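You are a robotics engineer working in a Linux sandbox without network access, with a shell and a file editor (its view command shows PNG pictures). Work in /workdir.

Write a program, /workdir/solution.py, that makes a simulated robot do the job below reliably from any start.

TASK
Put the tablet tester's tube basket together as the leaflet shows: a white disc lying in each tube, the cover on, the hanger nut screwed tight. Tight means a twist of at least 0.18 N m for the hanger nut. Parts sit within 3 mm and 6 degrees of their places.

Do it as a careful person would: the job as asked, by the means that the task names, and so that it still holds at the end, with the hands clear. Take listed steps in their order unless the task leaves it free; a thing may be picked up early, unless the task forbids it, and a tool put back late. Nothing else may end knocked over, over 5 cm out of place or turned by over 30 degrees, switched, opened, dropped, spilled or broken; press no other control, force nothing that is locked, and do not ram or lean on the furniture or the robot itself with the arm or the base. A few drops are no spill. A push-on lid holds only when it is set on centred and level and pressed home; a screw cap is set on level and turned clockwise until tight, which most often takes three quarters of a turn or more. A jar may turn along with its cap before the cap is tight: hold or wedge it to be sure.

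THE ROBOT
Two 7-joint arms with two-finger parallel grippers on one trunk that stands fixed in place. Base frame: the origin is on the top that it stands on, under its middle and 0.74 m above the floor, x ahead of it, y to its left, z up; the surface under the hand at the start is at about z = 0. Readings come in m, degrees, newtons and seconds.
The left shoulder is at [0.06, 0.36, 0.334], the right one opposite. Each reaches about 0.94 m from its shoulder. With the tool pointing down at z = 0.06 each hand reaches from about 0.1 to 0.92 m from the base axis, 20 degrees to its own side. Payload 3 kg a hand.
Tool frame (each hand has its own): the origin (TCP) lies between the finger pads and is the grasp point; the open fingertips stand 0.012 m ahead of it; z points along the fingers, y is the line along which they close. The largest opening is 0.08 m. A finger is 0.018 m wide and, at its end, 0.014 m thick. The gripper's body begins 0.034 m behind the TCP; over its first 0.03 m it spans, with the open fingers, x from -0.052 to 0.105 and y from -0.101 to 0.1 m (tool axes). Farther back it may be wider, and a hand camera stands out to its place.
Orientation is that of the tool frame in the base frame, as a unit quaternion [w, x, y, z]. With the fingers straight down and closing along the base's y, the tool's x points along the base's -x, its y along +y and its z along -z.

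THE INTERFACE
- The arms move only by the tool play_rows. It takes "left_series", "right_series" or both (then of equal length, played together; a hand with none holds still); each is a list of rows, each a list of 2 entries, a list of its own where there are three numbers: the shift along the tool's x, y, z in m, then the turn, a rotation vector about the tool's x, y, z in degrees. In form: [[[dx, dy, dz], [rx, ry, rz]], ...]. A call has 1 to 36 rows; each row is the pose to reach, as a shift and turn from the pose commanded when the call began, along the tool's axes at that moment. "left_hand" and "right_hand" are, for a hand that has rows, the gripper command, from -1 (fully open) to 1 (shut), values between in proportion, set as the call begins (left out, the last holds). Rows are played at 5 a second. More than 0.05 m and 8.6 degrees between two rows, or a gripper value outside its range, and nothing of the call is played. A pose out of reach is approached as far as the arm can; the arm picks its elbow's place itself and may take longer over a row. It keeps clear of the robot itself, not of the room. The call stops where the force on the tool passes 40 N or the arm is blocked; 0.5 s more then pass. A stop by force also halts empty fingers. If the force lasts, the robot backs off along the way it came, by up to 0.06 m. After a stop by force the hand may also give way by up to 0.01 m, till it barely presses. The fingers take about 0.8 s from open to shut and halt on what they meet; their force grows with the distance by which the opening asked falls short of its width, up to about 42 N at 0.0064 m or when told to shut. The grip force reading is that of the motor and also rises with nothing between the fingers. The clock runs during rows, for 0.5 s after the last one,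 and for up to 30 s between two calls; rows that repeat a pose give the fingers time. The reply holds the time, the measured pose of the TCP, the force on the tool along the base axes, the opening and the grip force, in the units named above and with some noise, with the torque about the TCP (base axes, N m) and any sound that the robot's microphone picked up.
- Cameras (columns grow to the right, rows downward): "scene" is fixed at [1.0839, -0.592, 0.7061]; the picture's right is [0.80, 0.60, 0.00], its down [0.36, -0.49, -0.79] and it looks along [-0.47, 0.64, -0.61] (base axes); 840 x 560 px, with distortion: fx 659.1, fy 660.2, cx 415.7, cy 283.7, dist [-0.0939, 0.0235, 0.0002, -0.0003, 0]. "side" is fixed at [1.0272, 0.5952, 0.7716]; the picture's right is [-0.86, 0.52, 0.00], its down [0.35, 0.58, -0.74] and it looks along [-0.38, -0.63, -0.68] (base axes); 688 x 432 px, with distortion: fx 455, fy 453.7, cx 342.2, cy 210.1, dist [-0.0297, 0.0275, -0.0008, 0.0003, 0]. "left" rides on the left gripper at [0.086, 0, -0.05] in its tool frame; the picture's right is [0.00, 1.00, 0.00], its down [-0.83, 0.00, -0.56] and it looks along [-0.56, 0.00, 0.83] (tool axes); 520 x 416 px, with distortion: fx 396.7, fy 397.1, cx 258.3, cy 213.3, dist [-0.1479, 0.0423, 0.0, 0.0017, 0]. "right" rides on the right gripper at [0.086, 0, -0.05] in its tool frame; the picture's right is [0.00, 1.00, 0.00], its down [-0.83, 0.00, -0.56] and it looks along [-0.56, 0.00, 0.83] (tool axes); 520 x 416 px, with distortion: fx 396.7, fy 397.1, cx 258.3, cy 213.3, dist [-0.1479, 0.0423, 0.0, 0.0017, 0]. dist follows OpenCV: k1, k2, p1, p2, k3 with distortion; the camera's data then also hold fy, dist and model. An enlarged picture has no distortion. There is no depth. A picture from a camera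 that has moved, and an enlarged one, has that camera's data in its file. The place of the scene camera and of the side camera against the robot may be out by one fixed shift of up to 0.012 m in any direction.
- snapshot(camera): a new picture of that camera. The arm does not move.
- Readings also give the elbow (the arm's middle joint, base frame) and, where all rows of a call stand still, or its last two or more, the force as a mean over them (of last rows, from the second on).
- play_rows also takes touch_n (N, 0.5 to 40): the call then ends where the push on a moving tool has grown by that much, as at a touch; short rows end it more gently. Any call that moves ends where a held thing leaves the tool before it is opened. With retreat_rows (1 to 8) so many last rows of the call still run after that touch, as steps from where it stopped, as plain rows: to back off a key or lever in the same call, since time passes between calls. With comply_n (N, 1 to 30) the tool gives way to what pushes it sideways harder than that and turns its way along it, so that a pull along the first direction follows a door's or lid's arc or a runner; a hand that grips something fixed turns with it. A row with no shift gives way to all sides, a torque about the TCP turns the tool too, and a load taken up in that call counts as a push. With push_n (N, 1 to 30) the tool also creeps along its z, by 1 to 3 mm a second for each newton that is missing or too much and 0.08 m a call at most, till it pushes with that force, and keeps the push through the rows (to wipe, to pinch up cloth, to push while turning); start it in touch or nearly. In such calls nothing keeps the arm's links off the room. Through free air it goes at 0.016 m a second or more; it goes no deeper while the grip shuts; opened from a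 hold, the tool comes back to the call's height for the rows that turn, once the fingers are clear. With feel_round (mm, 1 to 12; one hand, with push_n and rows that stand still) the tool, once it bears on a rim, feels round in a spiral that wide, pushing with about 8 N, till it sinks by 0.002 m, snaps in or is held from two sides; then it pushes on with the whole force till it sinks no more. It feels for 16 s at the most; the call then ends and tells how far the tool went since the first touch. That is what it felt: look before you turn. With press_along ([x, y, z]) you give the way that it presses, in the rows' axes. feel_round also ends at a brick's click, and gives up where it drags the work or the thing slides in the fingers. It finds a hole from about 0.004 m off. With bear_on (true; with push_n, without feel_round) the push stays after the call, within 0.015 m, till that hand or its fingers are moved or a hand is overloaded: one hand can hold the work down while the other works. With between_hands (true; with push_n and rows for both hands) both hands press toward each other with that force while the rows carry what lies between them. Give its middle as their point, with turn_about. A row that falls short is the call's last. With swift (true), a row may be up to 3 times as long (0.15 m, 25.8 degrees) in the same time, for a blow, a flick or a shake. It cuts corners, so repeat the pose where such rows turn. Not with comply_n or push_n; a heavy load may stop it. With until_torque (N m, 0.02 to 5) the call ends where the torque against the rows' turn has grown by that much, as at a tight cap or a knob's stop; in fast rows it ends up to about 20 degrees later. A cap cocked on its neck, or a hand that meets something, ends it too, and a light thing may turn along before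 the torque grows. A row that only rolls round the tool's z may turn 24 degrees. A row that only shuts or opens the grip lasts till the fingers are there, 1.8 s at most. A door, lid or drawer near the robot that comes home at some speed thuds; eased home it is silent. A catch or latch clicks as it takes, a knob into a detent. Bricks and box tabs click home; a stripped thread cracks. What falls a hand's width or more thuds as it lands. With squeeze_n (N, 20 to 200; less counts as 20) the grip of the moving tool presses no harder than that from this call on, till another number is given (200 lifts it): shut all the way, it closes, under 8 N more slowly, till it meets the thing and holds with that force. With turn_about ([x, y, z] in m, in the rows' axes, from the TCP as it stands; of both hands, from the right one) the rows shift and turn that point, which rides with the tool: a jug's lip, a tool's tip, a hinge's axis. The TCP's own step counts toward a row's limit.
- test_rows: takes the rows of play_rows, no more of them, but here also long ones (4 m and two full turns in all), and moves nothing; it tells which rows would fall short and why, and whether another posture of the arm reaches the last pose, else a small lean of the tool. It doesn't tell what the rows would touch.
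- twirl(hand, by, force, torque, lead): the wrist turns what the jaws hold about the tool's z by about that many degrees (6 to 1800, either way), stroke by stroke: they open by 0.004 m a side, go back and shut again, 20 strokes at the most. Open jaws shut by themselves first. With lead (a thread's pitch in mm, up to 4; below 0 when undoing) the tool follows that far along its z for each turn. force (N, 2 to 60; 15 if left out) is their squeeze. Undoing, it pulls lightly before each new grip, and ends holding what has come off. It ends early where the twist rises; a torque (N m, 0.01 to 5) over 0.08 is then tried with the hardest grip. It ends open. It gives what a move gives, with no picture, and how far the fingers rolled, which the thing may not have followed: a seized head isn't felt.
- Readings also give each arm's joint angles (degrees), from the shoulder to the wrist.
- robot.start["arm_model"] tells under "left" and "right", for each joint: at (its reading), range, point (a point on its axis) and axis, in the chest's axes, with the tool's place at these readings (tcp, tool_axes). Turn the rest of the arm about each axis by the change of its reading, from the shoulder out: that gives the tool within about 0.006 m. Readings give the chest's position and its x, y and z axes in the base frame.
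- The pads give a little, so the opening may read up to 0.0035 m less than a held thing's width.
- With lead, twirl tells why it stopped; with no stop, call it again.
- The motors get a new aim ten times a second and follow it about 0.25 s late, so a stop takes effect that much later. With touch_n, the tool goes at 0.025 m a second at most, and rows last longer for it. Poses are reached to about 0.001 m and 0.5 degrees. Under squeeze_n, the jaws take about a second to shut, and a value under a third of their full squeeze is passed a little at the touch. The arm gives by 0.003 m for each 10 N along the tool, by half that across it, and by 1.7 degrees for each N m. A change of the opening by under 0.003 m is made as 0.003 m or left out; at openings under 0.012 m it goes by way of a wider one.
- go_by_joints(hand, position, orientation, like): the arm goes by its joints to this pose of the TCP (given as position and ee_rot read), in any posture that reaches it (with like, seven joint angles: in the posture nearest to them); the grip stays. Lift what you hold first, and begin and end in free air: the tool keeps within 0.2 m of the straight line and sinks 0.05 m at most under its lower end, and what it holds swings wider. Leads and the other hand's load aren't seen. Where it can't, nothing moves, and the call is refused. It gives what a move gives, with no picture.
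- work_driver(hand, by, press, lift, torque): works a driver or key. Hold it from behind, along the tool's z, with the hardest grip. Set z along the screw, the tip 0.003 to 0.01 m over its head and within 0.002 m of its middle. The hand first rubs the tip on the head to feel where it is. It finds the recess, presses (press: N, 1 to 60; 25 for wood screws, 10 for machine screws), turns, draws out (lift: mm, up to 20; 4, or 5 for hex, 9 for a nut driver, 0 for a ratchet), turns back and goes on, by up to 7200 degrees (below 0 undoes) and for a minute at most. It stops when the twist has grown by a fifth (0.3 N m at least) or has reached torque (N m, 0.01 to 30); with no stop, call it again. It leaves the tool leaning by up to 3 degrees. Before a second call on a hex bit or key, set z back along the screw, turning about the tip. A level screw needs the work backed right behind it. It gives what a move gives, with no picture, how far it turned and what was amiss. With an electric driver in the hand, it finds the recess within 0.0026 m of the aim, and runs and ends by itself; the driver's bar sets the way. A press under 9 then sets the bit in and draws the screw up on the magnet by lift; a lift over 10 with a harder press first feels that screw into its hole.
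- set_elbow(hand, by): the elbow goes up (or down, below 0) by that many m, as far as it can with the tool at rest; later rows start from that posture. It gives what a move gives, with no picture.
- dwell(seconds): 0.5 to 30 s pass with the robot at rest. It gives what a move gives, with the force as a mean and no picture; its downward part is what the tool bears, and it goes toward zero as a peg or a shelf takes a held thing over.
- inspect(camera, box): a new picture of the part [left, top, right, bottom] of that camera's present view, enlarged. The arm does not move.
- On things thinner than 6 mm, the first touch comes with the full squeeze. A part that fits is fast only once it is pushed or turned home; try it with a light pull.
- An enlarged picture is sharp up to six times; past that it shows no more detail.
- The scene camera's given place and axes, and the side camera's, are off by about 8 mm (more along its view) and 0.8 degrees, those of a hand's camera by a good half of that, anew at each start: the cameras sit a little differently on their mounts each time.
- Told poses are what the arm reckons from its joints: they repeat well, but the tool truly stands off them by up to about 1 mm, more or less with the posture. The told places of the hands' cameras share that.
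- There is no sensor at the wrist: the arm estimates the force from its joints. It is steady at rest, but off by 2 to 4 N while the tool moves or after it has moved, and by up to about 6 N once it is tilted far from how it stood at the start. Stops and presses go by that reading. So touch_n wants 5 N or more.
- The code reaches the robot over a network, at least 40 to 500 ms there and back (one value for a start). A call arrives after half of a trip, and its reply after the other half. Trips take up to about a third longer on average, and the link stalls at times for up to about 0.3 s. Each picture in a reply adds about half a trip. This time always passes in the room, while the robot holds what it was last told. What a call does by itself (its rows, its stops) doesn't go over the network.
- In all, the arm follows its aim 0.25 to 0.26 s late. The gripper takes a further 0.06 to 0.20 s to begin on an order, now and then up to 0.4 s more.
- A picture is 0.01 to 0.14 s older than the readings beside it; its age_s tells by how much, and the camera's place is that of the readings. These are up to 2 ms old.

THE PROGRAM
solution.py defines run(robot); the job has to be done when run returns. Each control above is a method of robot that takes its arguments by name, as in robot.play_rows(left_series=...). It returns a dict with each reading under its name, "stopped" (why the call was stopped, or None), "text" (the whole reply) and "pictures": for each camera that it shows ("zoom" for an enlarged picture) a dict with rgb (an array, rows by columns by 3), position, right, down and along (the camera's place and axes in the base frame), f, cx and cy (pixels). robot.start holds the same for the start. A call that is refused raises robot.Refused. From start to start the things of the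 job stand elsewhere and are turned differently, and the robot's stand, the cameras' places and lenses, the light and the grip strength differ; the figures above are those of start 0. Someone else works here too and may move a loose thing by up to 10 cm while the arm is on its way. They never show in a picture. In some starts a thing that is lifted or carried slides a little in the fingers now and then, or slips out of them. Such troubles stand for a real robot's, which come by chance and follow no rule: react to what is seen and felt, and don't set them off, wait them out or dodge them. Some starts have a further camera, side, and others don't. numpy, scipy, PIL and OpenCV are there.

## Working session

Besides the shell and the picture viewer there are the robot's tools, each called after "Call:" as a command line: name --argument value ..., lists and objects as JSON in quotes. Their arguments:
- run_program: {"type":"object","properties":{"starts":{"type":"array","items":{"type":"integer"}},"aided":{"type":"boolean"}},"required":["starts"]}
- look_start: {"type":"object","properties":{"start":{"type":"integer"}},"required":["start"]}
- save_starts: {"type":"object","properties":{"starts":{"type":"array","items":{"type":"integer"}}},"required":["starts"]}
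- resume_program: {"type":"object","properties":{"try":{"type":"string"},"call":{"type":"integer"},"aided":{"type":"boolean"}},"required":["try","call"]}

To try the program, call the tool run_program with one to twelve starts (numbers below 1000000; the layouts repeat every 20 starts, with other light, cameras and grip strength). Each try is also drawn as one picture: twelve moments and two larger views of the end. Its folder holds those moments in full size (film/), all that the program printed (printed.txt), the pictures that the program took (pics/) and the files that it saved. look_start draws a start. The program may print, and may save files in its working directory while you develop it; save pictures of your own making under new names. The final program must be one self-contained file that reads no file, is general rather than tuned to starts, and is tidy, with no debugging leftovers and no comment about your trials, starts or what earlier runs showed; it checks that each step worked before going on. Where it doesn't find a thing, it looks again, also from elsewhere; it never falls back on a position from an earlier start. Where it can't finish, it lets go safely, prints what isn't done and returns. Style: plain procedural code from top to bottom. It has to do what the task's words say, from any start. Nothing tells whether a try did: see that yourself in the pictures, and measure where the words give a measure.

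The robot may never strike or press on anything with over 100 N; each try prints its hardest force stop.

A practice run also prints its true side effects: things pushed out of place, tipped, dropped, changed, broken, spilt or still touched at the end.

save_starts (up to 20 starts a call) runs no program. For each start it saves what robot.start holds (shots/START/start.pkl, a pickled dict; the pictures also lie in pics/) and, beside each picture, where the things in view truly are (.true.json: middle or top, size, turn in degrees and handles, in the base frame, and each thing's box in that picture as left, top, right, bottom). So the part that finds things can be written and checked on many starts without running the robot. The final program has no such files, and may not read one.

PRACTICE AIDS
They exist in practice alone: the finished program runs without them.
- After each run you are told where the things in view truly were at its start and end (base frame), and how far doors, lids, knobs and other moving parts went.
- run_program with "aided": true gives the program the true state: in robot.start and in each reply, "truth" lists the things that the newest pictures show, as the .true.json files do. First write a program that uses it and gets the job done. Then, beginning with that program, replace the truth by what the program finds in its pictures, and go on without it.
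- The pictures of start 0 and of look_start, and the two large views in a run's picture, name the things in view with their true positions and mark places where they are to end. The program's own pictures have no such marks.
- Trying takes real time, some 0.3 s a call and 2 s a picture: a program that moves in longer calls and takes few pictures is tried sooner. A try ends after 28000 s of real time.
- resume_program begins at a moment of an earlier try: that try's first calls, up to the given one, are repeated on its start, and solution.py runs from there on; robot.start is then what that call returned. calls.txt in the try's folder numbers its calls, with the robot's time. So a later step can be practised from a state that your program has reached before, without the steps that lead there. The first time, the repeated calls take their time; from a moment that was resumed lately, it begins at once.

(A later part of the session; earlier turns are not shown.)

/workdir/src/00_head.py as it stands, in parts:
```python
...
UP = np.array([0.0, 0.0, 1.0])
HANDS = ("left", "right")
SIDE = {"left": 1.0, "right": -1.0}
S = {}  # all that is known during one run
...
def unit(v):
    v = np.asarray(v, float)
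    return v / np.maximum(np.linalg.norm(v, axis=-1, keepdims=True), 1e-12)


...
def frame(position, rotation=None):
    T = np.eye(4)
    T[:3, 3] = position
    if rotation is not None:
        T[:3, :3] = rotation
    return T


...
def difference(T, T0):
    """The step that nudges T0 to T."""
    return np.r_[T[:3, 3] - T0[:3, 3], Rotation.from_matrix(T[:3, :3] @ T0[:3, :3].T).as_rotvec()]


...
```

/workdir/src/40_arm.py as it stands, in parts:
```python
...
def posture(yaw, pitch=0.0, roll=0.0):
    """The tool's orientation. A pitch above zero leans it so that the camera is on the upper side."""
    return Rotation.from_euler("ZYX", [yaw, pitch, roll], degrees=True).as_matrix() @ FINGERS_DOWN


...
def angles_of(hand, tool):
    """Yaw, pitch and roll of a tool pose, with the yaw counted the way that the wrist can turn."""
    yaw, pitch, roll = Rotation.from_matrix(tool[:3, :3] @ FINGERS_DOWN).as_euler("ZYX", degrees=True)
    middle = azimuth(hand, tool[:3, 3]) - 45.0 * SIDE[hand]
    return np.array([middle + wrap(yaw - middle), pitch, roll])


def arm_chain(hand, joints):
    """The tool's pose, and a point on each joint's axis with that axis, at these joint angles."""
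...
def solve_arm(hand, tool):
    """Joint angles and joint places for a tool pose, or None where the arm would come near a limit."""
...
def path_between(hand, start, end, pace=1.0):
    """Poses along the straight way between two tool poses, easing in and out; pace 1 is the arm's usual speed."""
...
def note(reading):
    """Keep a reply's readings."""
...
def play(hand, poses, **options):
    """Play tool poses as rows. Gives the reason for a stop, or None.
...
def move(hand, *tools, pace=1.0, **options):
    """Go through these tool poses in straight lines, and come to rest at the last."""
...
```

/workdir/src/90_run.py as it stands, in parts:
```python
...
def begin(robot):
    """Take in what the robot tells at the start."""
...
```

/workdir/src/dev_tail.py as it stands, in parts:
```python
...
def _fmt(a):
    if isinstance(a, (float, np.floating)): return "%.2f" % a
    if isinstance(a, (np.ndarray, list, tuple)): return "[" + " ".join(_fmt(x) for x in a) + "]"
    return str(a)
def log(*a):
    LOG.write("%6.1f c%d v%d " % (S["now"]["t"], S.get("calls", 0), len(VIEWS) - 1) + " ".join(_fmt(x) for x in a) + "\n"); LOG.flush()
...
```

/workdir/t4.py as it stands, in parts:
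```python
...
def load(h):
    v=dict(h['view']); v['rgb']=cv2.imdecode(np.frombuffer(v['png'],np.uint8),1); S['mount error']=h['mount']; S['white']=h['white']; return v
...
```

View /workdir/v/a.png

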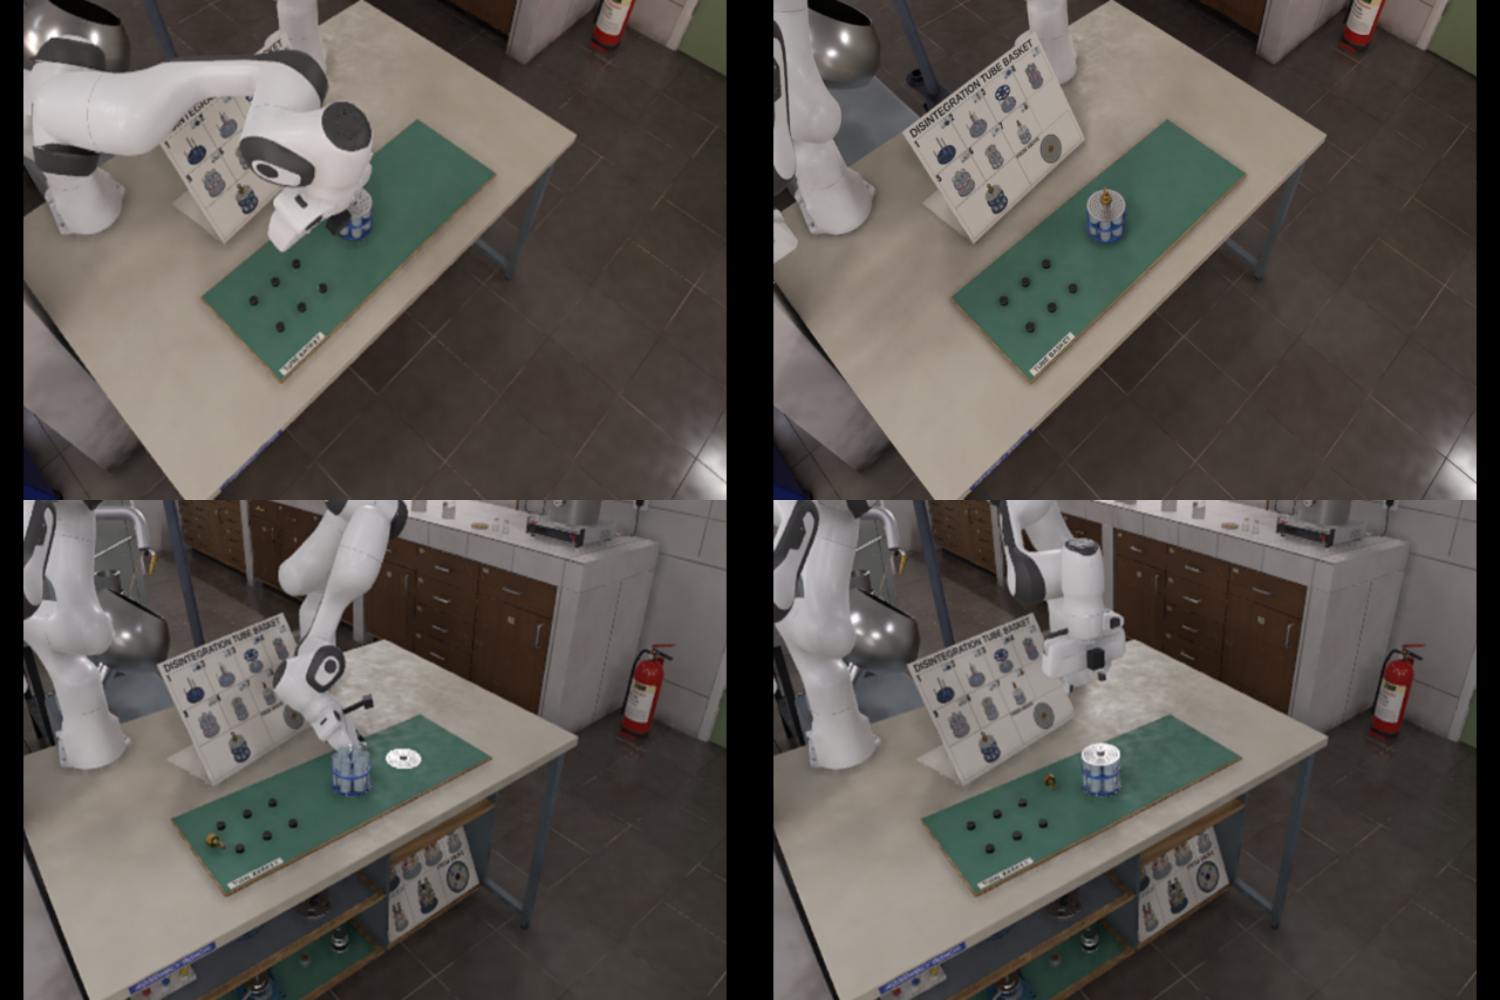

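```bash
cd /workdir && python3 - <<'EOF'
import cv2,glob,numpy as np
fs=[f'shots/{n}/pics/000_side.png' for n in range(20)]
import os
fs=[f for f in fs if os.path.exists(f)]
print(fs)
ims=[cv2.resize(cv2.imread(f),(688,432)) for f in fs[:6]]
for im,f in zip(ims,fs): cv2.putText(im,f[6:8],(5,20),0,0.7,(0,255,255),2)
cv2.imwrite('v/a.png',np.vstack([np.hstack(ims[i:i+2]) for i in (0,2,4)]))
EOF
```

```text
['shots/0/pics/000_side.png', 'shots/1/pics/000_side.png', 'shots/2/pics/000_side.png', 'shots/3/pics/000_side.png', 'shots/4/pics/000_side.png', 'shots/5/pics/000_side.png', 'shots/6/pics/000_side.png', 'shots/7/pics/000_side.png', 'shots/8/pics/000_side.png', 'shots/9/pics/000_side.png', 'shots/10/pics/000_side.png', 'shots/11/pics/000_side.png', 'shots/12/pics/000_side.png', 'shots/13/pics/000_side.png', 'shots/14/pics/000_side.png', 'shots/15/pics/000_side.png', 'shots/16/pics/000_side.png', 'shots/17/pics/000_side.png', 'shots/18/pics/000_side.png', 'shots/19/pics/000_side.png']
```

View /workdir/v/a.png

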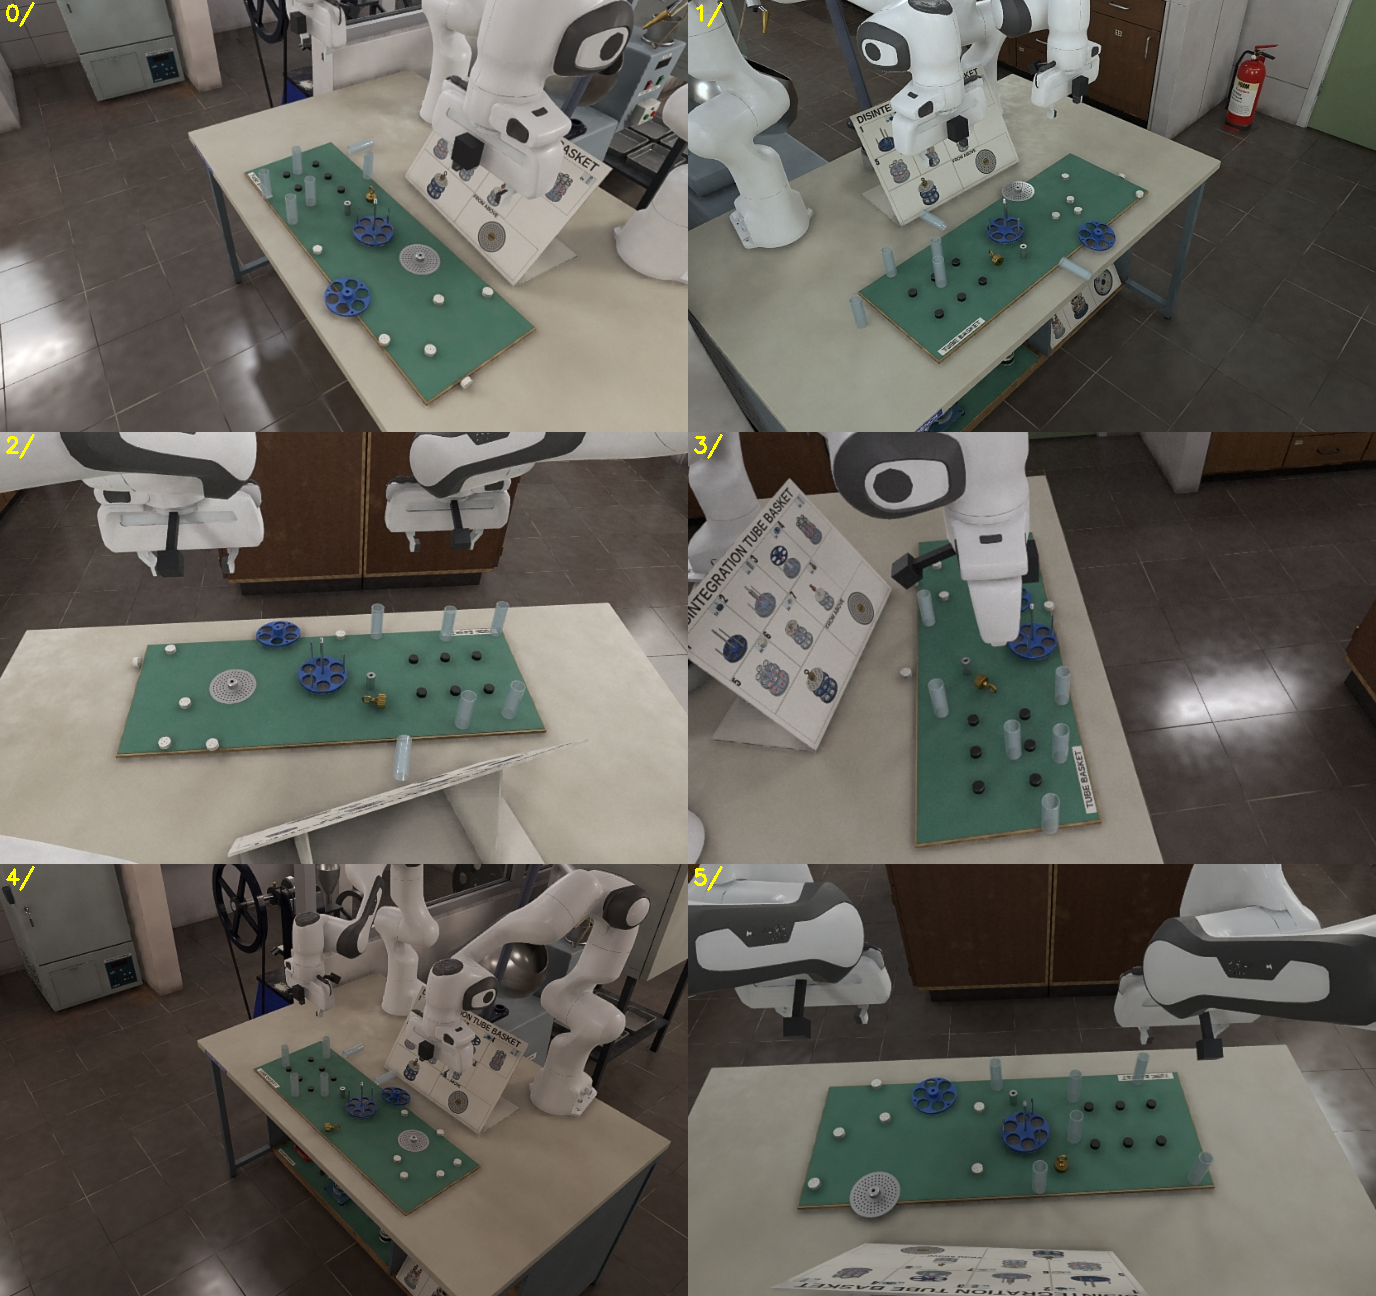

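Call:
save_starts --starts '[41,47,70,71,77,89,102,104,106,112]'

```text
shots/41: start.pkl, pics/000_scene.true.json, pics/000_right.true.json, pics/000_left.true.json, pics/000_side.true.json
shots/47: start.pkl, pics/000_scene.true.json, pics/000_right.true.json, pics/000_left.true.json, pics/000_side.true.json
shots/70: start.pkl, pics/000_scene.true.json, pics/000_right.true.json, pics/000_left.true.json, pics/000_side.true.json
shots/71: start.pkl, pics/000_scene.true.json, pics/000_right.true.json, pics/000_left.true.json, pics/000_side.true.json
shots/77: start.pkl, pics/000_scene.true.json, pics/000_right.true.json, pics/000_left.true.json, pics/000_side.true.json
shots/89: start.pkl, pics/000_scene.true.json, pics/000_right.true.json, pics/000_left.true.json, pics/000_side.true.json
shots/102: start.pkl, pics/000_scene.true.json, pics/000_right.true.json, pics/000_left.true.json, pics/000_side.true.json
shots/104: start.pkl, pics/000_scene.true.json, pics/000_right.true.json, pics/000_left.true.json, pics/000_side.true.json
shots/106: start.pkl, pics/000_scene.true.json, pics/000_right.true.json, pics/000_left.true.json, pics/000_side.true.json
shots/112: start.pkl, pics/000_scene.true.json, pics/000_right.true.json, pics/000_left.true.json, pics/000_side.true.json
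```

```bash
cd /workdir && python3 - <<'EOF'
import pickle,glob,numpy as np
np.set_printoptions(precision=2,suppress=True)
for n in [41,47,70,71,77,89,102,104,106,112]+list(range(20)):
    d=pickle.load(open(f'shots/{n}/start.pkl','rb'))
    P=d['pictures']
    print(n,'scene',np.array(P['scene']['position']),'side',np.array(P['side']['position']) if 'side' in P else None, 'chest',np.array(d['chest position']), np.array(d['right_position']))
EOF
python3 - <<'EOF'
import cv2,glob,numpy as np
fs=[f'/workdir/shots/{n}/pics/000_side.png' for n in (41,102,106,112)]
ims=[cv2.resize(cv2.imread(f),(688,432)) for f in fs[:6]]
cv2.imwrite('/workdir/v/a.png',np.vstack([np.hstack(ims[i:i+2]) for i in (0,2)]))
EOF
```

```text
41 scene [ 0.93 -0.53  0.84] side [ 1.01 -0.    1.37] chest [0.   0.   0.33] [ 0.48 -0.2   0.3 ]
47 scene [1.06 0.6  0.75] side [ 0.95 -0.54  0.74] chest [0.   0.   0.33] [ 0.49 -0.24  0.34]
70 scene [ 1.17 -0.43  0.69] side [0.04 0.13 0.84] chest [-0.   -0.    0.33] [ 0.58 -0.17  0.29]
71 scene [0.04 0.1  0.88] side [1.08 0.79 0.36] chest [0.   0.   0.33] [ 0.65 -0.17  0.25]
77 scene [1.06 0.51 0.7 ] side [ 1.04 -0.71  0.7 ] chest [-0.    0.    0.33] [ 0.54 -0.38  0.29]
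89 scene [0.93 0.61 0.7 ] side [1.45 0.7  1.39] chest [ 0.   -0.    0.33] [ 0.6  -0.21  0.28]
102 scene [ 1.53 -0.57  0.81] side [0.97 1.51 1.01] chest [-0.   -0.    0.33] [ 0.67 -0.18  0.31]
104 scene [1.06 0.97 0.81] side [ 1.12 -0.51  0.63] chest [-0.    0.    0.33] [ 0.56 -0.2   0.29]
106 scene [ 1.19 -0.53  1.15] side [-0.16  0.03  1.15] chest [-0.    0.    0.33] [ 0.65 -0.14  0.29]
112 scene [0.98 0.5  0.81] side [1.42 1.02 1.18] chest [ 0.   -0.    0.33] [ 0.51 -0.18  0.26]
0 scene [ 1.08 -0.59  0.71] side [1.03 0.6  0.77] chest [0.   0.   0.33] [ 0.55 -0.3   0.35]
1 scene [1.13 0.48 0.75] side [ 1.26 -0.73  0.96] chest [-0.   -0.    0.33] [ 0.53 -0.17  0.36]
2 scene [1.02 1.   0.99] side [-0.1   0.1   0.77] chest [ 0.   -0.    0.33] [ 0.67 -0.13  0.27]
3 scene [1.16 0.47 0.79] side [ 0.58 -0.77  0.79] chest [-0.    0.    0.33] [ 0.59 -0.27  0.34]
4 scene [1.05 0.56 0.71] side [1.43 1.02 1.17] chest [-0.   -0.    0.33] [ 0.59 -0.2   0.27]
5 scene [1.11 0.5  0.76] side [0.05 0.02 0.82] chest [-0.    0.    0.33] [ 0.54 -0.24  0.31]
6 scene [1.05 0.68 1.17] side [ 1.07 -0.59  0.66] chest [-0.   -0.    0.33] [ 0.55 -0.17  0.3 ]
7 scene [ 1.22 -0.42  0.62] side [1.31 0.91 0.79] chest [ 0.   -0.    0.33] [ 0.58 -0.18  0.32]
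8 scene [0.72 0.76 0.65] side [ 1.31 -0.9   0.82] chest [0.   0.   0.33] [ 0.52 -0.24  0.27]
9 scene [1.16 0.45 0.69] side [ 0.86 -0.75  0.69] chest [ 0.   -0.    0.33] [ 0.51 -0.27  0.32]
10 scene [ 1.18 -0.41  0.7 ] side [0.8  0.96 0.91] chest [-0.    0.    0.33] [ 0.54 -0.25  0.35]
11 scene [1.05 0.65 0.68] side [1.41 1.15 1.12] chest [0.   0.   0.33] [ 0.59 -0.2   0.26]
12 scene [0.84 0.75 0.62] side [ 0.93 -0.64  0.62] chest [-0.   -0.    0.33] [ 0.52 -0.21  0.34]
13 scene [ 1.28 -0.8   0.87] side [-0.04  0.27  0.7 ] chest [-0.    0.    0.33] [ 0.55 -0.23  0.26]
14 scene [0.98 0.63 0.71] side [ 1.12 -0.54  0.71] chest [ 0.   -0.    0.33] [ 0.52 -0.32  0.27]
15 scene [ 1.2  -0.55  0.63] side [0.82 0.73 0.63] chest [-0.    0.    0.33] [ 0.57 -0.37  0.3 ]
16 scene [1.24 0.83 0.78] side [ 0.89 -0.64  0.61] chest [0.   0.   0.33] [ 0.52 -0.25  0.3 ]
17 scene [0.98 0.93 0.81] side [ 0.99 -0.78  0.64] chest [-0.   -0.    0.33] [ 0.47 -0.31  0.29]
18 scene [ 1.18 -0.58  0.64] side [1.06 0.94 0.82] chest [ 0.   -0.    0.33] [ 0.56 -0.25  0.35]
19 scene [1.06 0.39 0.86] side [ 1.07 -0.4   0.86] chest [-0.    0.    0.33] [ 0.55 -0.34  0.3 ]
```

View /workdir/v/a.png

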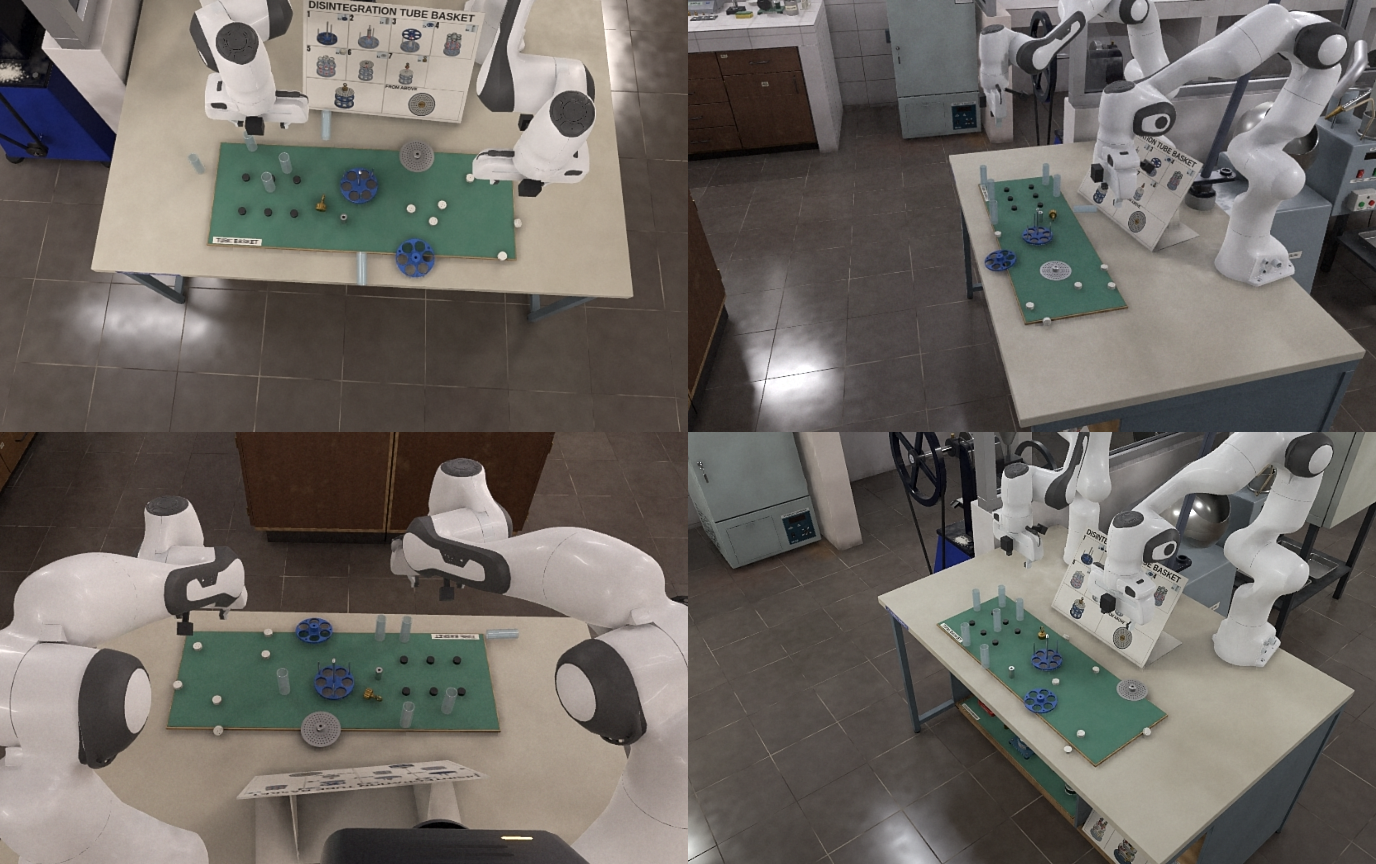

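```bash
cd /workdir && cat > t24.py <<'EOF'
from dv import *
R=pickle.load(open('joints.pkl','rb'))
np.set_printoptions(precision=1,suppress=True,linewidth=200)
def swivel(h,pts):
    s,e,w=pts[0],pts[3],pts[4]
    a=unit(w-s); up=unit(UP-a*a[2]); out=np.cross(up,a)*SIDE[h]
    return np.degrees(np.arctan2((e-s)@out,(e-s)@up))
for r in R: r['sw']=swivel(r['hand'],r['pts'])
pc=[0,0.1,1,5,25,50,75,95,99,99.9,100]
for h in HANDS:
    print(h,'swivel',np.percentile([r['sw'] for r in R if r['hand']==h],pc))
    print('  nominal',np.percentile([swivel(h,r['sol'][1]) for r in R if r['hand']==h and r['sol']],pc))
    print('  elbow y',np.percentile([r['pts'][3][1]*1e3 for r in R if r['hand']==h],pc))
for run in ('040_start106','038_start102','036_start89','040_start105'):
  for h in HANDS:
    print(run,h,' '.join('%d'%r['sw'] for r in R if r['run']==run and r['hand']==h)[:700])
EOF
python3 t24.py
for s in 025_start47:92 035_start70:128 035_start71:420 040_start104:117 040_start112:77; do r=${s%:*}; c=${s#*:}; echo "== $r"; grep -B3 -A3 " c$c .*leant" runs/$r/log.txt | cut -c1-200; done
```

```text
left swivel [-74.4 -64.  -51.9 -30.7   0.7   7.5  15.6  33.   51.7  60.4  71.3]
  nominal [-8.8 -2.1 -0.3 -0.1 -0.  -0.   0.   0.   0.2  1.4  3.1]
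  elbow y [ 54.6  62.3  87.1 136.4 260.5 296.5 340.  406.3 486.6 593.7 658.6]
right swivel [-73.6 -64.7 -52.7 -37.6  -2.    3.6  12.5  29.8  41.5  53.9  68.6]
  nominal [-14.5  -3.8  -0.2  -0.   -0.    0.    0.    0.    0.4   2.8   4.7]
  elbow y [-636.  -556.4 -471.  -406.6 -340.1 -303.1 -262.6 -134.9  -85.3  -65.5  -60.1]
040_start106 left 3 0 0 1 3 6 1 2 8 13 3 1 8 11 4 4 5 5 0 0 3 3 4 5 5 0 4 5 6 7 7 7 8 8 0 2 0 5 6 6 6 6 6 4 0 1 3 4 4 4 6 6 2 -3 2 5 6 6 6 8 8 0 0 1 6 7 7 7 10 10 0 1 0 5 2 7 5 8 9 9 9 7 7 0 2 4 5 5 5 3 0 0 0 3 5 1 1 8 9 8 8 9 8 9 8 8 8 8 8
040_start106 right 1 0 0 -2 0 2 5 9 20 30 9 2 6 7 8 8 8 4 2 9 1 -1 0 4 7 8 8 8 -1 0 3 10 11 11 11 11 11 4 10 16 17 17 17 17 7 11 8 8 8 8 4 -1 6 12 -10 -24 -16 -31 -31 -32 -31 14 30 13 30 22 22 41 44 45 27 19 8 13 38 37 40 -14 -3 2 -34 -33 -35 -15 -9 -13 -41 -38 -37 -3 10 -29 32 3 7 -15 -23 -23 -24 -42
038_start102 left 3 0 0 1 3 6 1 3 9 15 3 0 -7 3 6 6 6 5 4 0 0 2 4 9 2 3 4 10 8 3 2 2 3 5 6 16 16 15 7 5 11 12 13 13 13 13 14 14 -1 -6 4 14 15 15 16 15 15 15 15 21 21 0 1 10 16 18 18 18 24 24 -9 -16 9 26 27 27 27 27 27 33 44 46 32 33 33 33 28 28 26 14 40 25 1 -14 -18 -27 -28 -28 -28 -36 -36 -16 -14 -20 -23 -24 -23 -29 -25 -26 -45 -41 -39 -24 -15 -17 -46 -49 -52 -54 -55 -57 -57 -59 -60 -60 -61
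038_start102 right 2 0 0 -2 0 2 7 12 25 33 6 3 8 11 13 13 13 6 3 10 3 -4 -3 3 6 1 1 10 11 13 -6 -3 4 18 18 18 19 -4 -10 5 25 25 24 25 17 27 29 28 30 30 30 22 37 33 34 34 34 34 34 46 40 42 43 43 43 30 12 31 3 -5 -12 6 31 31 31 31 8 8 34 16 5 10 35 35 38 -40 -26 -47 -26 -25 -41 -49 -22 -25 -19 -26 -31 -31 -32 -50
036_start89 left 7 0 0 9 11 14 7 10 24 34 13 7 16 19 14 14 15 -6 -2 5 12 13 13 14 15 15 2 8 -12 -7 -20 -19 -21 -21 -21 -28 -28 2 -7 -18 -29 -28 -28 -28 -28 -28 -29 -38 -38 -19 -29 -32 -34 -34 -34 -35 -43 -43 -35 -33 -42 -74 -72 -68 -67 -65 -64 -61 -57 -44 -48 -51 -51 -51 -51 -51 -51 -51 -51 -48 -46 -59 -57 -59 -60 -60 -60 -59 -59 -57 -67 -53 -54 -54 -53
036_start89 right 2 0 0 -1 0 3 3 4 12 19 5 2 7 16 10 10 10 9 18 15 2 0 -2 2 6 6 7 7 6 0 0 1 4 5 5 5 -1 0 5 5 6 7 7 7 6 -2 0 2 4 5 6 6 1 0 0 4 4 5 5 5 0 8 6 7 8 8 2 -1 -1 -1 -1 -1 -2 -2 -2 -1 -2 -17 -13 -12 -1 -1 1 3 -10 -23 -4 -9 -11 -5 -5 -5 -14 -2 -3 -3 -2 -2 -2 -1 -2 -2 -2 -1 -2
040_start105 left 2 0 0 -1 1 3 5 8 18 27 7 3 10 18 14 15 15 11 6 16 17 18 18 17 19 29 31 27 27 28 28 9 8 19 31 32 32 31 36 36 18 12 21 17 6 6 28 29 32 14 25 28 31 32 32 32 32 32 30 18 34 30 30 30 30 31 31 -4 1 11 26 27 27 27 26 27 26 27 23 23 25 14 18 21 22 22 22 25 25 5 15 14 21 22 22 21 22 22 -3 -9 7 20 20 20
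040_start105 right 3 0 0 0 2 5 2 4 12 20 4 1 2 2 1 4 0 8 10 10 11 10 3 6 11 14 14 15 15 -3 -1 1 15 17 17 17 8 1 10 11 12 13 12 8 15 18 17 18 18 18 13 4 3 23 25 26 13 20 -22 -7 15 29 29 29 11 34 28 22 17 14 11 9 8 6 5 5 4
== 025_start47
 211.2 c89 v33 stand aside left disc 12 way [1.58 -22.66 0.00] in hand [2.28 -0.00 15.17] down [581.89 236.88 24.96] [-100.00 -22.66 0.00]
 211.2 c90 v33    reply play_rows the left forearm leant on something, up to 5 N
 217.5 c91 v34 take left disc 0.85 shift [-0.03 -0.04 -0.00] angles [-179.19 10.00 0.00] open 34.70
 217.5 c92 v34    reply play_rows the left forearm leant on something, up to 11 N
 221.9 c93 v34 gripped 19.40 22.00 in hand [2.43 -0.00 15.29] [-0.48 0.00 -0.88]
 230.7 c96 v35 held disc 0.84 change [-0.07 -0.01 0.01 -0.01 0.04 0.01]
 243.8 c103 v37 measure left disc 0.99 [538.90 129.68 8.70] tilt 0.00 moved [-0.21 0.82 0.36] true-est [0.10 0.32 0.55] true tilt 0
== 035_start70
 260.2 c120 v46 held nut 0.95 change [0.08 -0.17 0.12 -0.00 -0.01 -0.02]
 272.0 c127 v48 measure right nut 0.87 [501.01 -96.04 21.81] tilt 88.66 moved [-0.23 0.57 0.35] 
 272.0 c127 v48 stand aside right nut 62 way [10.42 -32.66 0.00] in hand [5.98 0.00 10.64] down [496.79 -62.54 27.05] [200.00 -32.66 -0.00]
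 272.0 c128 v48    reply play_rows the right forearm leant on something, up to 7 N
 280.4 c129 v49 take right nut 0.78 shift [0.22 -0.07 -0.02] angles [160.50 30.00 0.00] open 39.80
 284.6 c131 v49 gripped 24.70 23.50 in hand [5.70 0.01 10.28] [-0.86 -0.00 -0.52]
 292.5 c134 v50 held nut 0.95 change [0.19 -0.21 0.07 -0.02 0.57 0.07]
== 035_start71
 820.8 c414 v144 CHECKPOINT 414 fitted 15
 835.7 c419 v146 measure right nut 0.90 [448.88 -237.05 22.01] tilt 90.59 moved [0.18 -0.03 -0.11] 
 835.7 c419 v146 stand aside right nut 114 way [5.38 -31.59 0.00] in hand [5.00 0.00 14.40] down [548.69 -232.30 27.01] [160.00 -31.59 0.00]
 835.7 c420 v146    reply play_rows the right forearm leant on something, up to 9 N
 843.0 c421 v147 take right nut 0.80 shift [0.20 0.54 -0.01] angles [129.44 45.00 0.00] open 39.80
 848.5 c423 v147 gripped 24.80 21.10 in hand [5.34 -0.03 14.45] [-0.71 0.00 -0.70]
 857.3 c426 v148 slid? nut 0.67 0.67 [0.05 0.01 0.13 -0.01 0.13 0.02]
== 040_start104
 236.0 c107 v43 held nut 0.93 change [-0.07 0.07 -0.07 0.00 0.03 0.02]
 249.6 c114 v45 measure left plate 0.88 [451.29 46.82 8.35] tilt 9.96 moved [0.50 0.38 -2.07] 
 256.2 c116 v46 take left plate 0.89 shift [-0.09 -0.11 0.14] angles [-149.62 8.59 5.06] open 36.00
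 256.2 c117 v46    reply play_rows the left forearm leant on something, up to 6 N
 260.1 c118 v46 gripped 20.30 20.90 in hand [-0.11 0.02 23.55] [0.00 -0.00 -1.00]
 265.3 c121 v47 held plate 0.87 change [0.13 0.02 0.06 0.10 -0.07 -0.09]
 265.3 c121 v47 basket 0.83 change [0.07 -0.42 -0.15 0.01 -0.00 0.04]
== 040_start112
 156.3 c71 v27 settling [0.30 0.90 -2.40 -0.46 0.00 -0.34]
 166.7 c76 v29 measure right disc 0.91 [442.06 -26.99 6.27] tilt 40.20 moved [0.34 0.46 0.15] 
 166.7 c76 v29 stand aside right disc 13 way [0.53 -18.20 0.00] in hand [1.64 0.00 15.46] down [682.87 -316.21 24.56] [40.00 -18.20 -0.00]
 166.7 c77 v29    reply play_rows the right forearm leant on something, up to 18 N
 174.3 c78 v30 take right disc 0.86 shift [-0.05 0.39 -0.00] angles [180.07 20.00 0.00] open 34.70
 174.3 c79 v30    reply play_rows the right forearm leant on something, up to 6 N
 177.7 c80 v30 gripped 19.50 21.70 in hand [1.99 0.01 15.67] [-0.35 -0.00 -0.94]
```

```bash
cd /workdir && cat build.py && cat > src/exp_dev.py <<'EOF'
def _run(robot):
    begin(robot)
    rng = np.random.default_rng(1)
    out = []
    def swivel(h):
        pts = arm_chain(h, np.array(S["now"][h + "_joint angles"]))[1]
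        s, e, w = pts[0], pts[3], pts[4]
        a = unit(w - s); up = unit(UP - a * a[2]); o = np.cross(up, a) * SIDE[h]
        return np.degrees(np.arctan2((e - s) @ o, (e - s) @ up))
    for hand in HANDS:
        other = HANDS[hand == "left"]
        move(other, frame([0.42, 0.42 * SIDE[other], 0.36], posture(0.0)))
        k = 0
        while k < 14:
            place = np.array([rng.uniform(0.48, 0.7), rng.uniform(-0.05, 0.3) * SIDE[hand], rng.uniform(0.27, 0.31)])
            tool = frame(place, posture(rng.uniform(-180, 180), rng.choice([0, 0, 20, 40, -20])))
            poses = path_between(hand, S["aim"][hand], tool)
            if any(solve_arm(hand, p) is None for p in poses[::-2]): continue
            k += 1
            q0, t0, a0 = np.array(S["now"][hand + "_joint angles"]), S["now"]["t"], angles_of(hand, S["aim"][hand])
            play(hand, poses + [tool])
            q1, s1, t1, T1 = np.array(S["now"][hand + "_joint angles"]), swivel(hand), S["now"]["t"], S["tool"][hand]
            out.append((hand, q0, poses + [tool], q1))
            line = "%s %s -> %s rows %d t %.1f swivel %.0f" % (hand, a0.round()[:2], angles_of(hand, tool).round()[:2], len(poses), t1 - t0, s1)
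            if k % 4 != 3:
                try:
                    r = note(robot.set_elbow(hand=hand, by=0.3))
                    line += " | set: %.0f t %.1f shift %s q %s" % (swivel(hand), r["t"] - t1, _fmt(difference(S["tool"][hand], T1) * [1e3, 1e3, 1e3, 57.3, 57.3, 57.3]), np.round(r[hand + "_joint angles"]))
                except robot.Refused as e:
                    line += " refused " + str(e)[:150]
            log(line)
    pickle.dump(out, open("moves.pkl", "wb"))
EOF
python3 build.py src/exp_dev.py
```

```text
"""python3 build.py [final]: joins src/NN_*.py into solution.py"""
import glob,re,sys
src=''.join(open(f).read() for f in sorted(glob.glob('src/[0-9]*.py')))
if 'final' in sys.argv:
    src=''.join(l for l in src.splitlines(True) if not l.rstrip().endswith('# dev'))
    src=re.sub(r'return keep\((.*)\)\n',r'return \1\n',src)
else:
    src+=open('src/dev_tail.py').read()
    for f in sys.argv[1:]: src+='\n'+open(f).read()
compile(src,'solution.py','exec'); open('solution.py','w').write(src); print(len(src.splitlines()),'lines')
2302 lines
```

Call:
run_program --starts '[0]'

```text
start 0: the program ran to its end; ended at 186 s after 56 calls; force stops 0; side effects: none; picture: runs/042_start0/film.png
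truly, at the start (base frame, m): basket base middle [0.566, -0.021, 0.063], turned 91.0 degrees; basket spacer middle [0.582, -0.109, 0.027], turned -110.0 degrees; basket guide plate middle [0.716, 0.104, 0.019], turned -139.0 degrees; basket tube middle [0.396, -0.332, 0.012], turned -89.0 degrees; basket disc middle [0.635, 0.369, 0.01], turned 1.0 degrees; basket tube middle [0.639, -0.19, 0.048], turned -39.0 degrees; basket disc middle [0.704, -0.039, 0.014], turned -147.0 degrees; basket tube middle [0.457, -0.206, 0.048], turned 75.0 degrees; basket disc middle [0.651, 0.288, 0.014], turned -35.0 degrees; basket tube middle [0.607, -0.322, 0.048], turned 50.0 degrees; basket disc middle [0.563, 0.208, 0.014], turned 15.0 degrees; basket tube middle [0.721, -0.273, 0.048], turned 7.0 degrees; basket disc middle [0.71, 0.226, 0.014], turned 56.0 degrees; basket tube middle [0.708, -0.155, 0.048], turned 109.0 degrees; basket disc middle [0.464, 0.247, 0.014], turned -143.0 degrees; basket cover middle [0.524, 0.1, 0.016], turned 86.0 degrees
truly, at the end (base frame, m): basket base middle [0.566, -0.021, 0.063], turned 91.0 degrees; basket spacer middle [0.582, -0.109, 0.027], turned -110.0 degrees; basket guide plate middle [0.716, 0.104, 0.019], turned -139.0 degrees; basket tube middle [0.396, -0.332, 0.012], turned -89.0 degrees; basket disc middle [0.635, 0.369, 0.01], turned 1.0 degrees; basket tube middle [0.639, -0.19, 0.048], turned -39.0 degrees; basket disc middle [0.704, -0.039, 0.014], turned -147.0 degrees; basket tube middle [0.457, -0.206, 0.048], turned 75.0 degrees; basket disc middle [0.651, 0.288, 0.014], turned -35.0 degrees; basket tube middle [0.607, -0.322, 0.048], turned 50.0 degrees; basket disc middle [0.563, 0.208, 0.014], turned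 15.0 degrees; basket tube middle [0.721, -0.273, 0.048], turned 7.0 degrees; basket disc middle [0.71, 0.226, 0.014], turned 56.0 degrees; basket tube middle [0.708, -0.155, 0.048], turned 109.0 degrees; basket disc middle [0.464, 0.247, 0.014], turned -143.0 degrees; basket cover middle [0.524, 0.1, 0.016], turned 86.0 degrees
```

```bash
cd /workdir && cut -c8-330 runs/042_start0/log.txt | head -70
```

```text
c3 v-1    reply set_elbow left hand out of reach, approached as far as the arm can: row 1
c3 v-1 left [ 0. -0.] -> [-198.    0.] rows 34 t 7.8 swivel 0 | set: 0 t 1.1 shift [0.00 -0.10 0.10 0.00 -0.00 0.11] q [   7.    2.    1.  125.   -0.   53. -190.]
c6 v-1    reply set_elbow left hand out of reach, approached as far as the arm can: row 1
c6 v-1 left [-198.   -0.] -> [18.  0.] rows 37 t 9.1 swivel -0 | set: -0 t 1.1 shift [0.00 0.00 0.00 0.00 -0.00 -0.11] q [ 10.  -1.   3. 126.   0.  54.  31.]
c7 v-1 left [18. -0.] -> [-61.  20.] rows 14 t 3.7 swivel -1
c9 v-1    reply set_elbow left hand out of reach, approached as far as the arm can: row 1
c9 v-1 left [-61.  20.] -> [-35.  40.] rows 6 t 2.2 swivel 5 | set: 5 t 1.1 shift [0.10 0.30 0.10 0.00 0.00 0.00] q [ 21.  30.  10.  84.  -8. 107.  -3.]
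c11 v-1    reply set_elbow left hand out of reach, approached as far as the arm can: row 1
c11 v-1 left [-35.  40.] -> [-79.  20.] rows 9 t 2.8 swivel 5 | set: 5 t 1.1 shift [0.00 0.00 0.10 0.00 0.00 0.00] q [ 22.  14.  18. 104. -17.  80. -33.]
c13 v-1    reply set_elbow left hand out of reach, approached as far as the arm can: row 1
c13 v-1 left [-79.  20.] -> [15. 20.] rows 16 t 4.2 swivel -0 | set: -0 t 1.1 shift [0.00 0.10 0.00 -0.02 -0.00 -0.11] q [ 5. 31. -1. 78.  7. 91. 18.]
c14 v-1 left [15. 20.] -> [6. 0.] rows 11 t 3.1 swivel 2
c16 v-1    reply set_elbow left hand out of reach, approached as far as the arm can: row 1
c16 v-1 left [6. 0.] -> [-158.   20.] rows 28 t 6.6 swivel -2 | set: -2 t 1.0 shift [0.00 0.00 -0.10 0.00 0.00 0.00] q [  21.  -12.   10.  143.  -22.   39. -111.]
c18 v-1    reply set_elbow left hand out of reach, approached as far as the arm can: row 1
c18 v-1 left [-158.   20.] -> [-127.   20.] rows 6 t 2.2 swivel 1 | set: 1 t 1.1 shift [-0.10 0.10 0.00 0.15 -0.05 0.01] q [ 18.   6.  11. 117. -26.  56. -84.]
c20 v-1    reply set_elbow left hand out of reach, approached as far as the arm can: row 1
c20 v-1 left [-127.   20.] -> [-230.  -20.] rows 19 t 4.8 swivel 9 | set: 9 t 1.0 shift [0.00 0.10 -0.10 0.00 0.00 0.00] q [  24.   24.   21.   89.  -10.   89. -184.]
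c22 v-1 left [-230.  -20.] -> [ 52. -20.] rows 48 t 11.4 swivel -1
c24 v-1    reply set_elbow left hand out of reach, approached as far as the arm can: row 1
c24 v-1 left [ 52. -20.] -> [-103.   40.] rows 28 t 6.6 swivel -0 | set: -0 t 1.1 shift [0.00 0.00 -0.10 0.00 0.00 0.00] q [ 23.  14.  -0. 110. -42.  70. -60.]
c26 v-1    reply set_elbow left hand out of reach, approached as far as the arm can: row 1
c26 v-1 left [-103.   40.] -> [-6. 40.] rows 17 t 4.3 swivel -6 | set: -6 t 1.1 shift [0.00 -0.10 0.10 0.00 0.00 0.00] q [ 12.  43.  -9.  62.   5. 115.  -2.]
c28 v-1    reply set_elbow left hand out of reach, approached as far as the arm can: row 1
c28 v-1 left [-6. 40.] -> [-171.   20.] rows 28 t 6.6 swivel 4 | set: 4 t 1.3 shift [-0.10 -0.10 0.10 -0.02 -0.00 0.11] q [  10.   16.   15.  108.  -23.   41. -131.]
c31 v-1    reply set_elbow right hand out of reach, approached as far as the arm can: row 1
c31 v-1 right [0. 0.] -> [58. 40.] rows 12 t 3.3 swivel 3 | set: 3 t 1.1 shift [-0.30 -0.10 0.30 -0.03 -0.02 -0.09] q [ 16.  39.   5.  65. -27. 108. -38.]
c33 v-1    reply set_elbow right hand out of reach, approached as far as the arm can: row 1
c33 v-1 right [58. 40.] -> [119.   0.] rows 13 t 3.6 swivel -1 | set: -1 t 1.1 shift [0.10 -0.40 -0.10 -0.10 0.06 -0.16] q [   6.   -6.   10.  133.    1.   52. -104.]
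c34 v-1 right [119.   0.] -> [-66.   0.] rows 31 t 7.1 swivel 1
c37 v-1    reply set_elbow right hand out of reach, approached as far as the arm can: row 1
c37 v-1 right [-66.   0.] -> [182.  40.] rows 42 t 10.2 swivel 6 | set: 6 t 1.1 shift [0.10 0.10 0.00 0.00 0.00 0.00] q [  9.  15.  24. 116. -64.  26. -99.]
c40 v-1    reply set_elbow right hand out of reach, approached as far as the arm can: row 1
c40 v-1 right [182.  40.] -> [-43.   0.] rows 39 t 9.5 swivel 3 | set: 3 t 1.1 shift [0.00 0.00 0.00 0.00 0.00 0.00] q [ 27.  17.  10. 102.  -3.  61.  81.]
c42 v-1    reply set_elbow right hand out of reach, approached as far as the arm can: row 1
c42 v-1 right [-43.  -0.] -> [132.   0.] rows 30 t 7.0 swivel 5 | set: 5 t 1.1 shift [0.00 0.00 0.00 -0.00 -0.00 -0.05] q [  -1.   13.   20.  109.   -5.   59. -111.]
c43 v-1 right [132.   0.] -> [-45.   0.] rows 30 t 7.0 swivel 1
c45 v-1    reply set_elbow right hand out of reach, approached as far as the arm can: row 1
c45 v-1 right [-45.   0.] -> [31. 20.] rows 14 t 3.8 swivel 3 | set: 3 t 1.1 shift [0.10 -0.10 -0.10 -0.02 -0.01 -0.11] q [ 11.  13.  10. 105.  -6.  82.  -8.]
c47 v-1    reply set_elbow right hand out of reach, approached as far as the arm can: row 1
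c47 v-1 right [31. 20.] -> [-48. -20.] rows 15 t 3.9 swivel 1 | set: 1 t 1.1 shift [0.00 -0.10 0.00 -0.06 -0.10 0.11] q [ 27.  17.   4. 104. -25.  57.  92.]
c49 v-1    reply set_elbow right hand out of reach, approached as far as the arm can: row 1
c49 v-1 right [-48. -20.] -> [-67.  40.] rows 11 t 3.2 swivel 1 | set: 1 t 1.0 shift [0.10 0.00 -0.10 0.00 0.00 0.00] q [ 15.   6.  13. 124.  47.  58.  66.]
c50 v-1 right [-67.  40.] -> [105.   0.] rows 30 t 7.0 swivel 0
c52 v-1    reply set_elbow right hand out of reach, approached as far as the arm can: row 1
c52 v-1 right [105.  -0.] -> [68.  0.] rows 7 t 2.4 swivel 3 | set: 3 t 1.1 shift [0.00 -0.20 0.00 -0.09 -0.06 0.16] q [  9.  14.  11. 104.  -3.  62. -47.]
c54 v-1    reply set_elbow right hand out of reach, approached as far as the arm can: row 1
c54 v-1 right [68. -0.] -> [97. 40.] rows 9 t 2.8 swivel 2 | set: 2 t 1.1 shift [0.10 0.10 0.00 -0.01 0.15 -0.06] q [ 17.  11.  10. 114. -41.  76. -52.]
c56 v-1    reply set_elbow right hand out of reach, approached as far as the arm can: row 1
c56 v-1 right [97. 40.] -> [-74.  20.] rows 29 t 6.8 swivel 0 | set: 0 t 1.1 shift [0.10 0.00 -0.10 0.16 0.02 -0.00] q [  5.  -9.  -3. 136.  22.  60.  64.]
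c56 v-1 cpu 0.44
```

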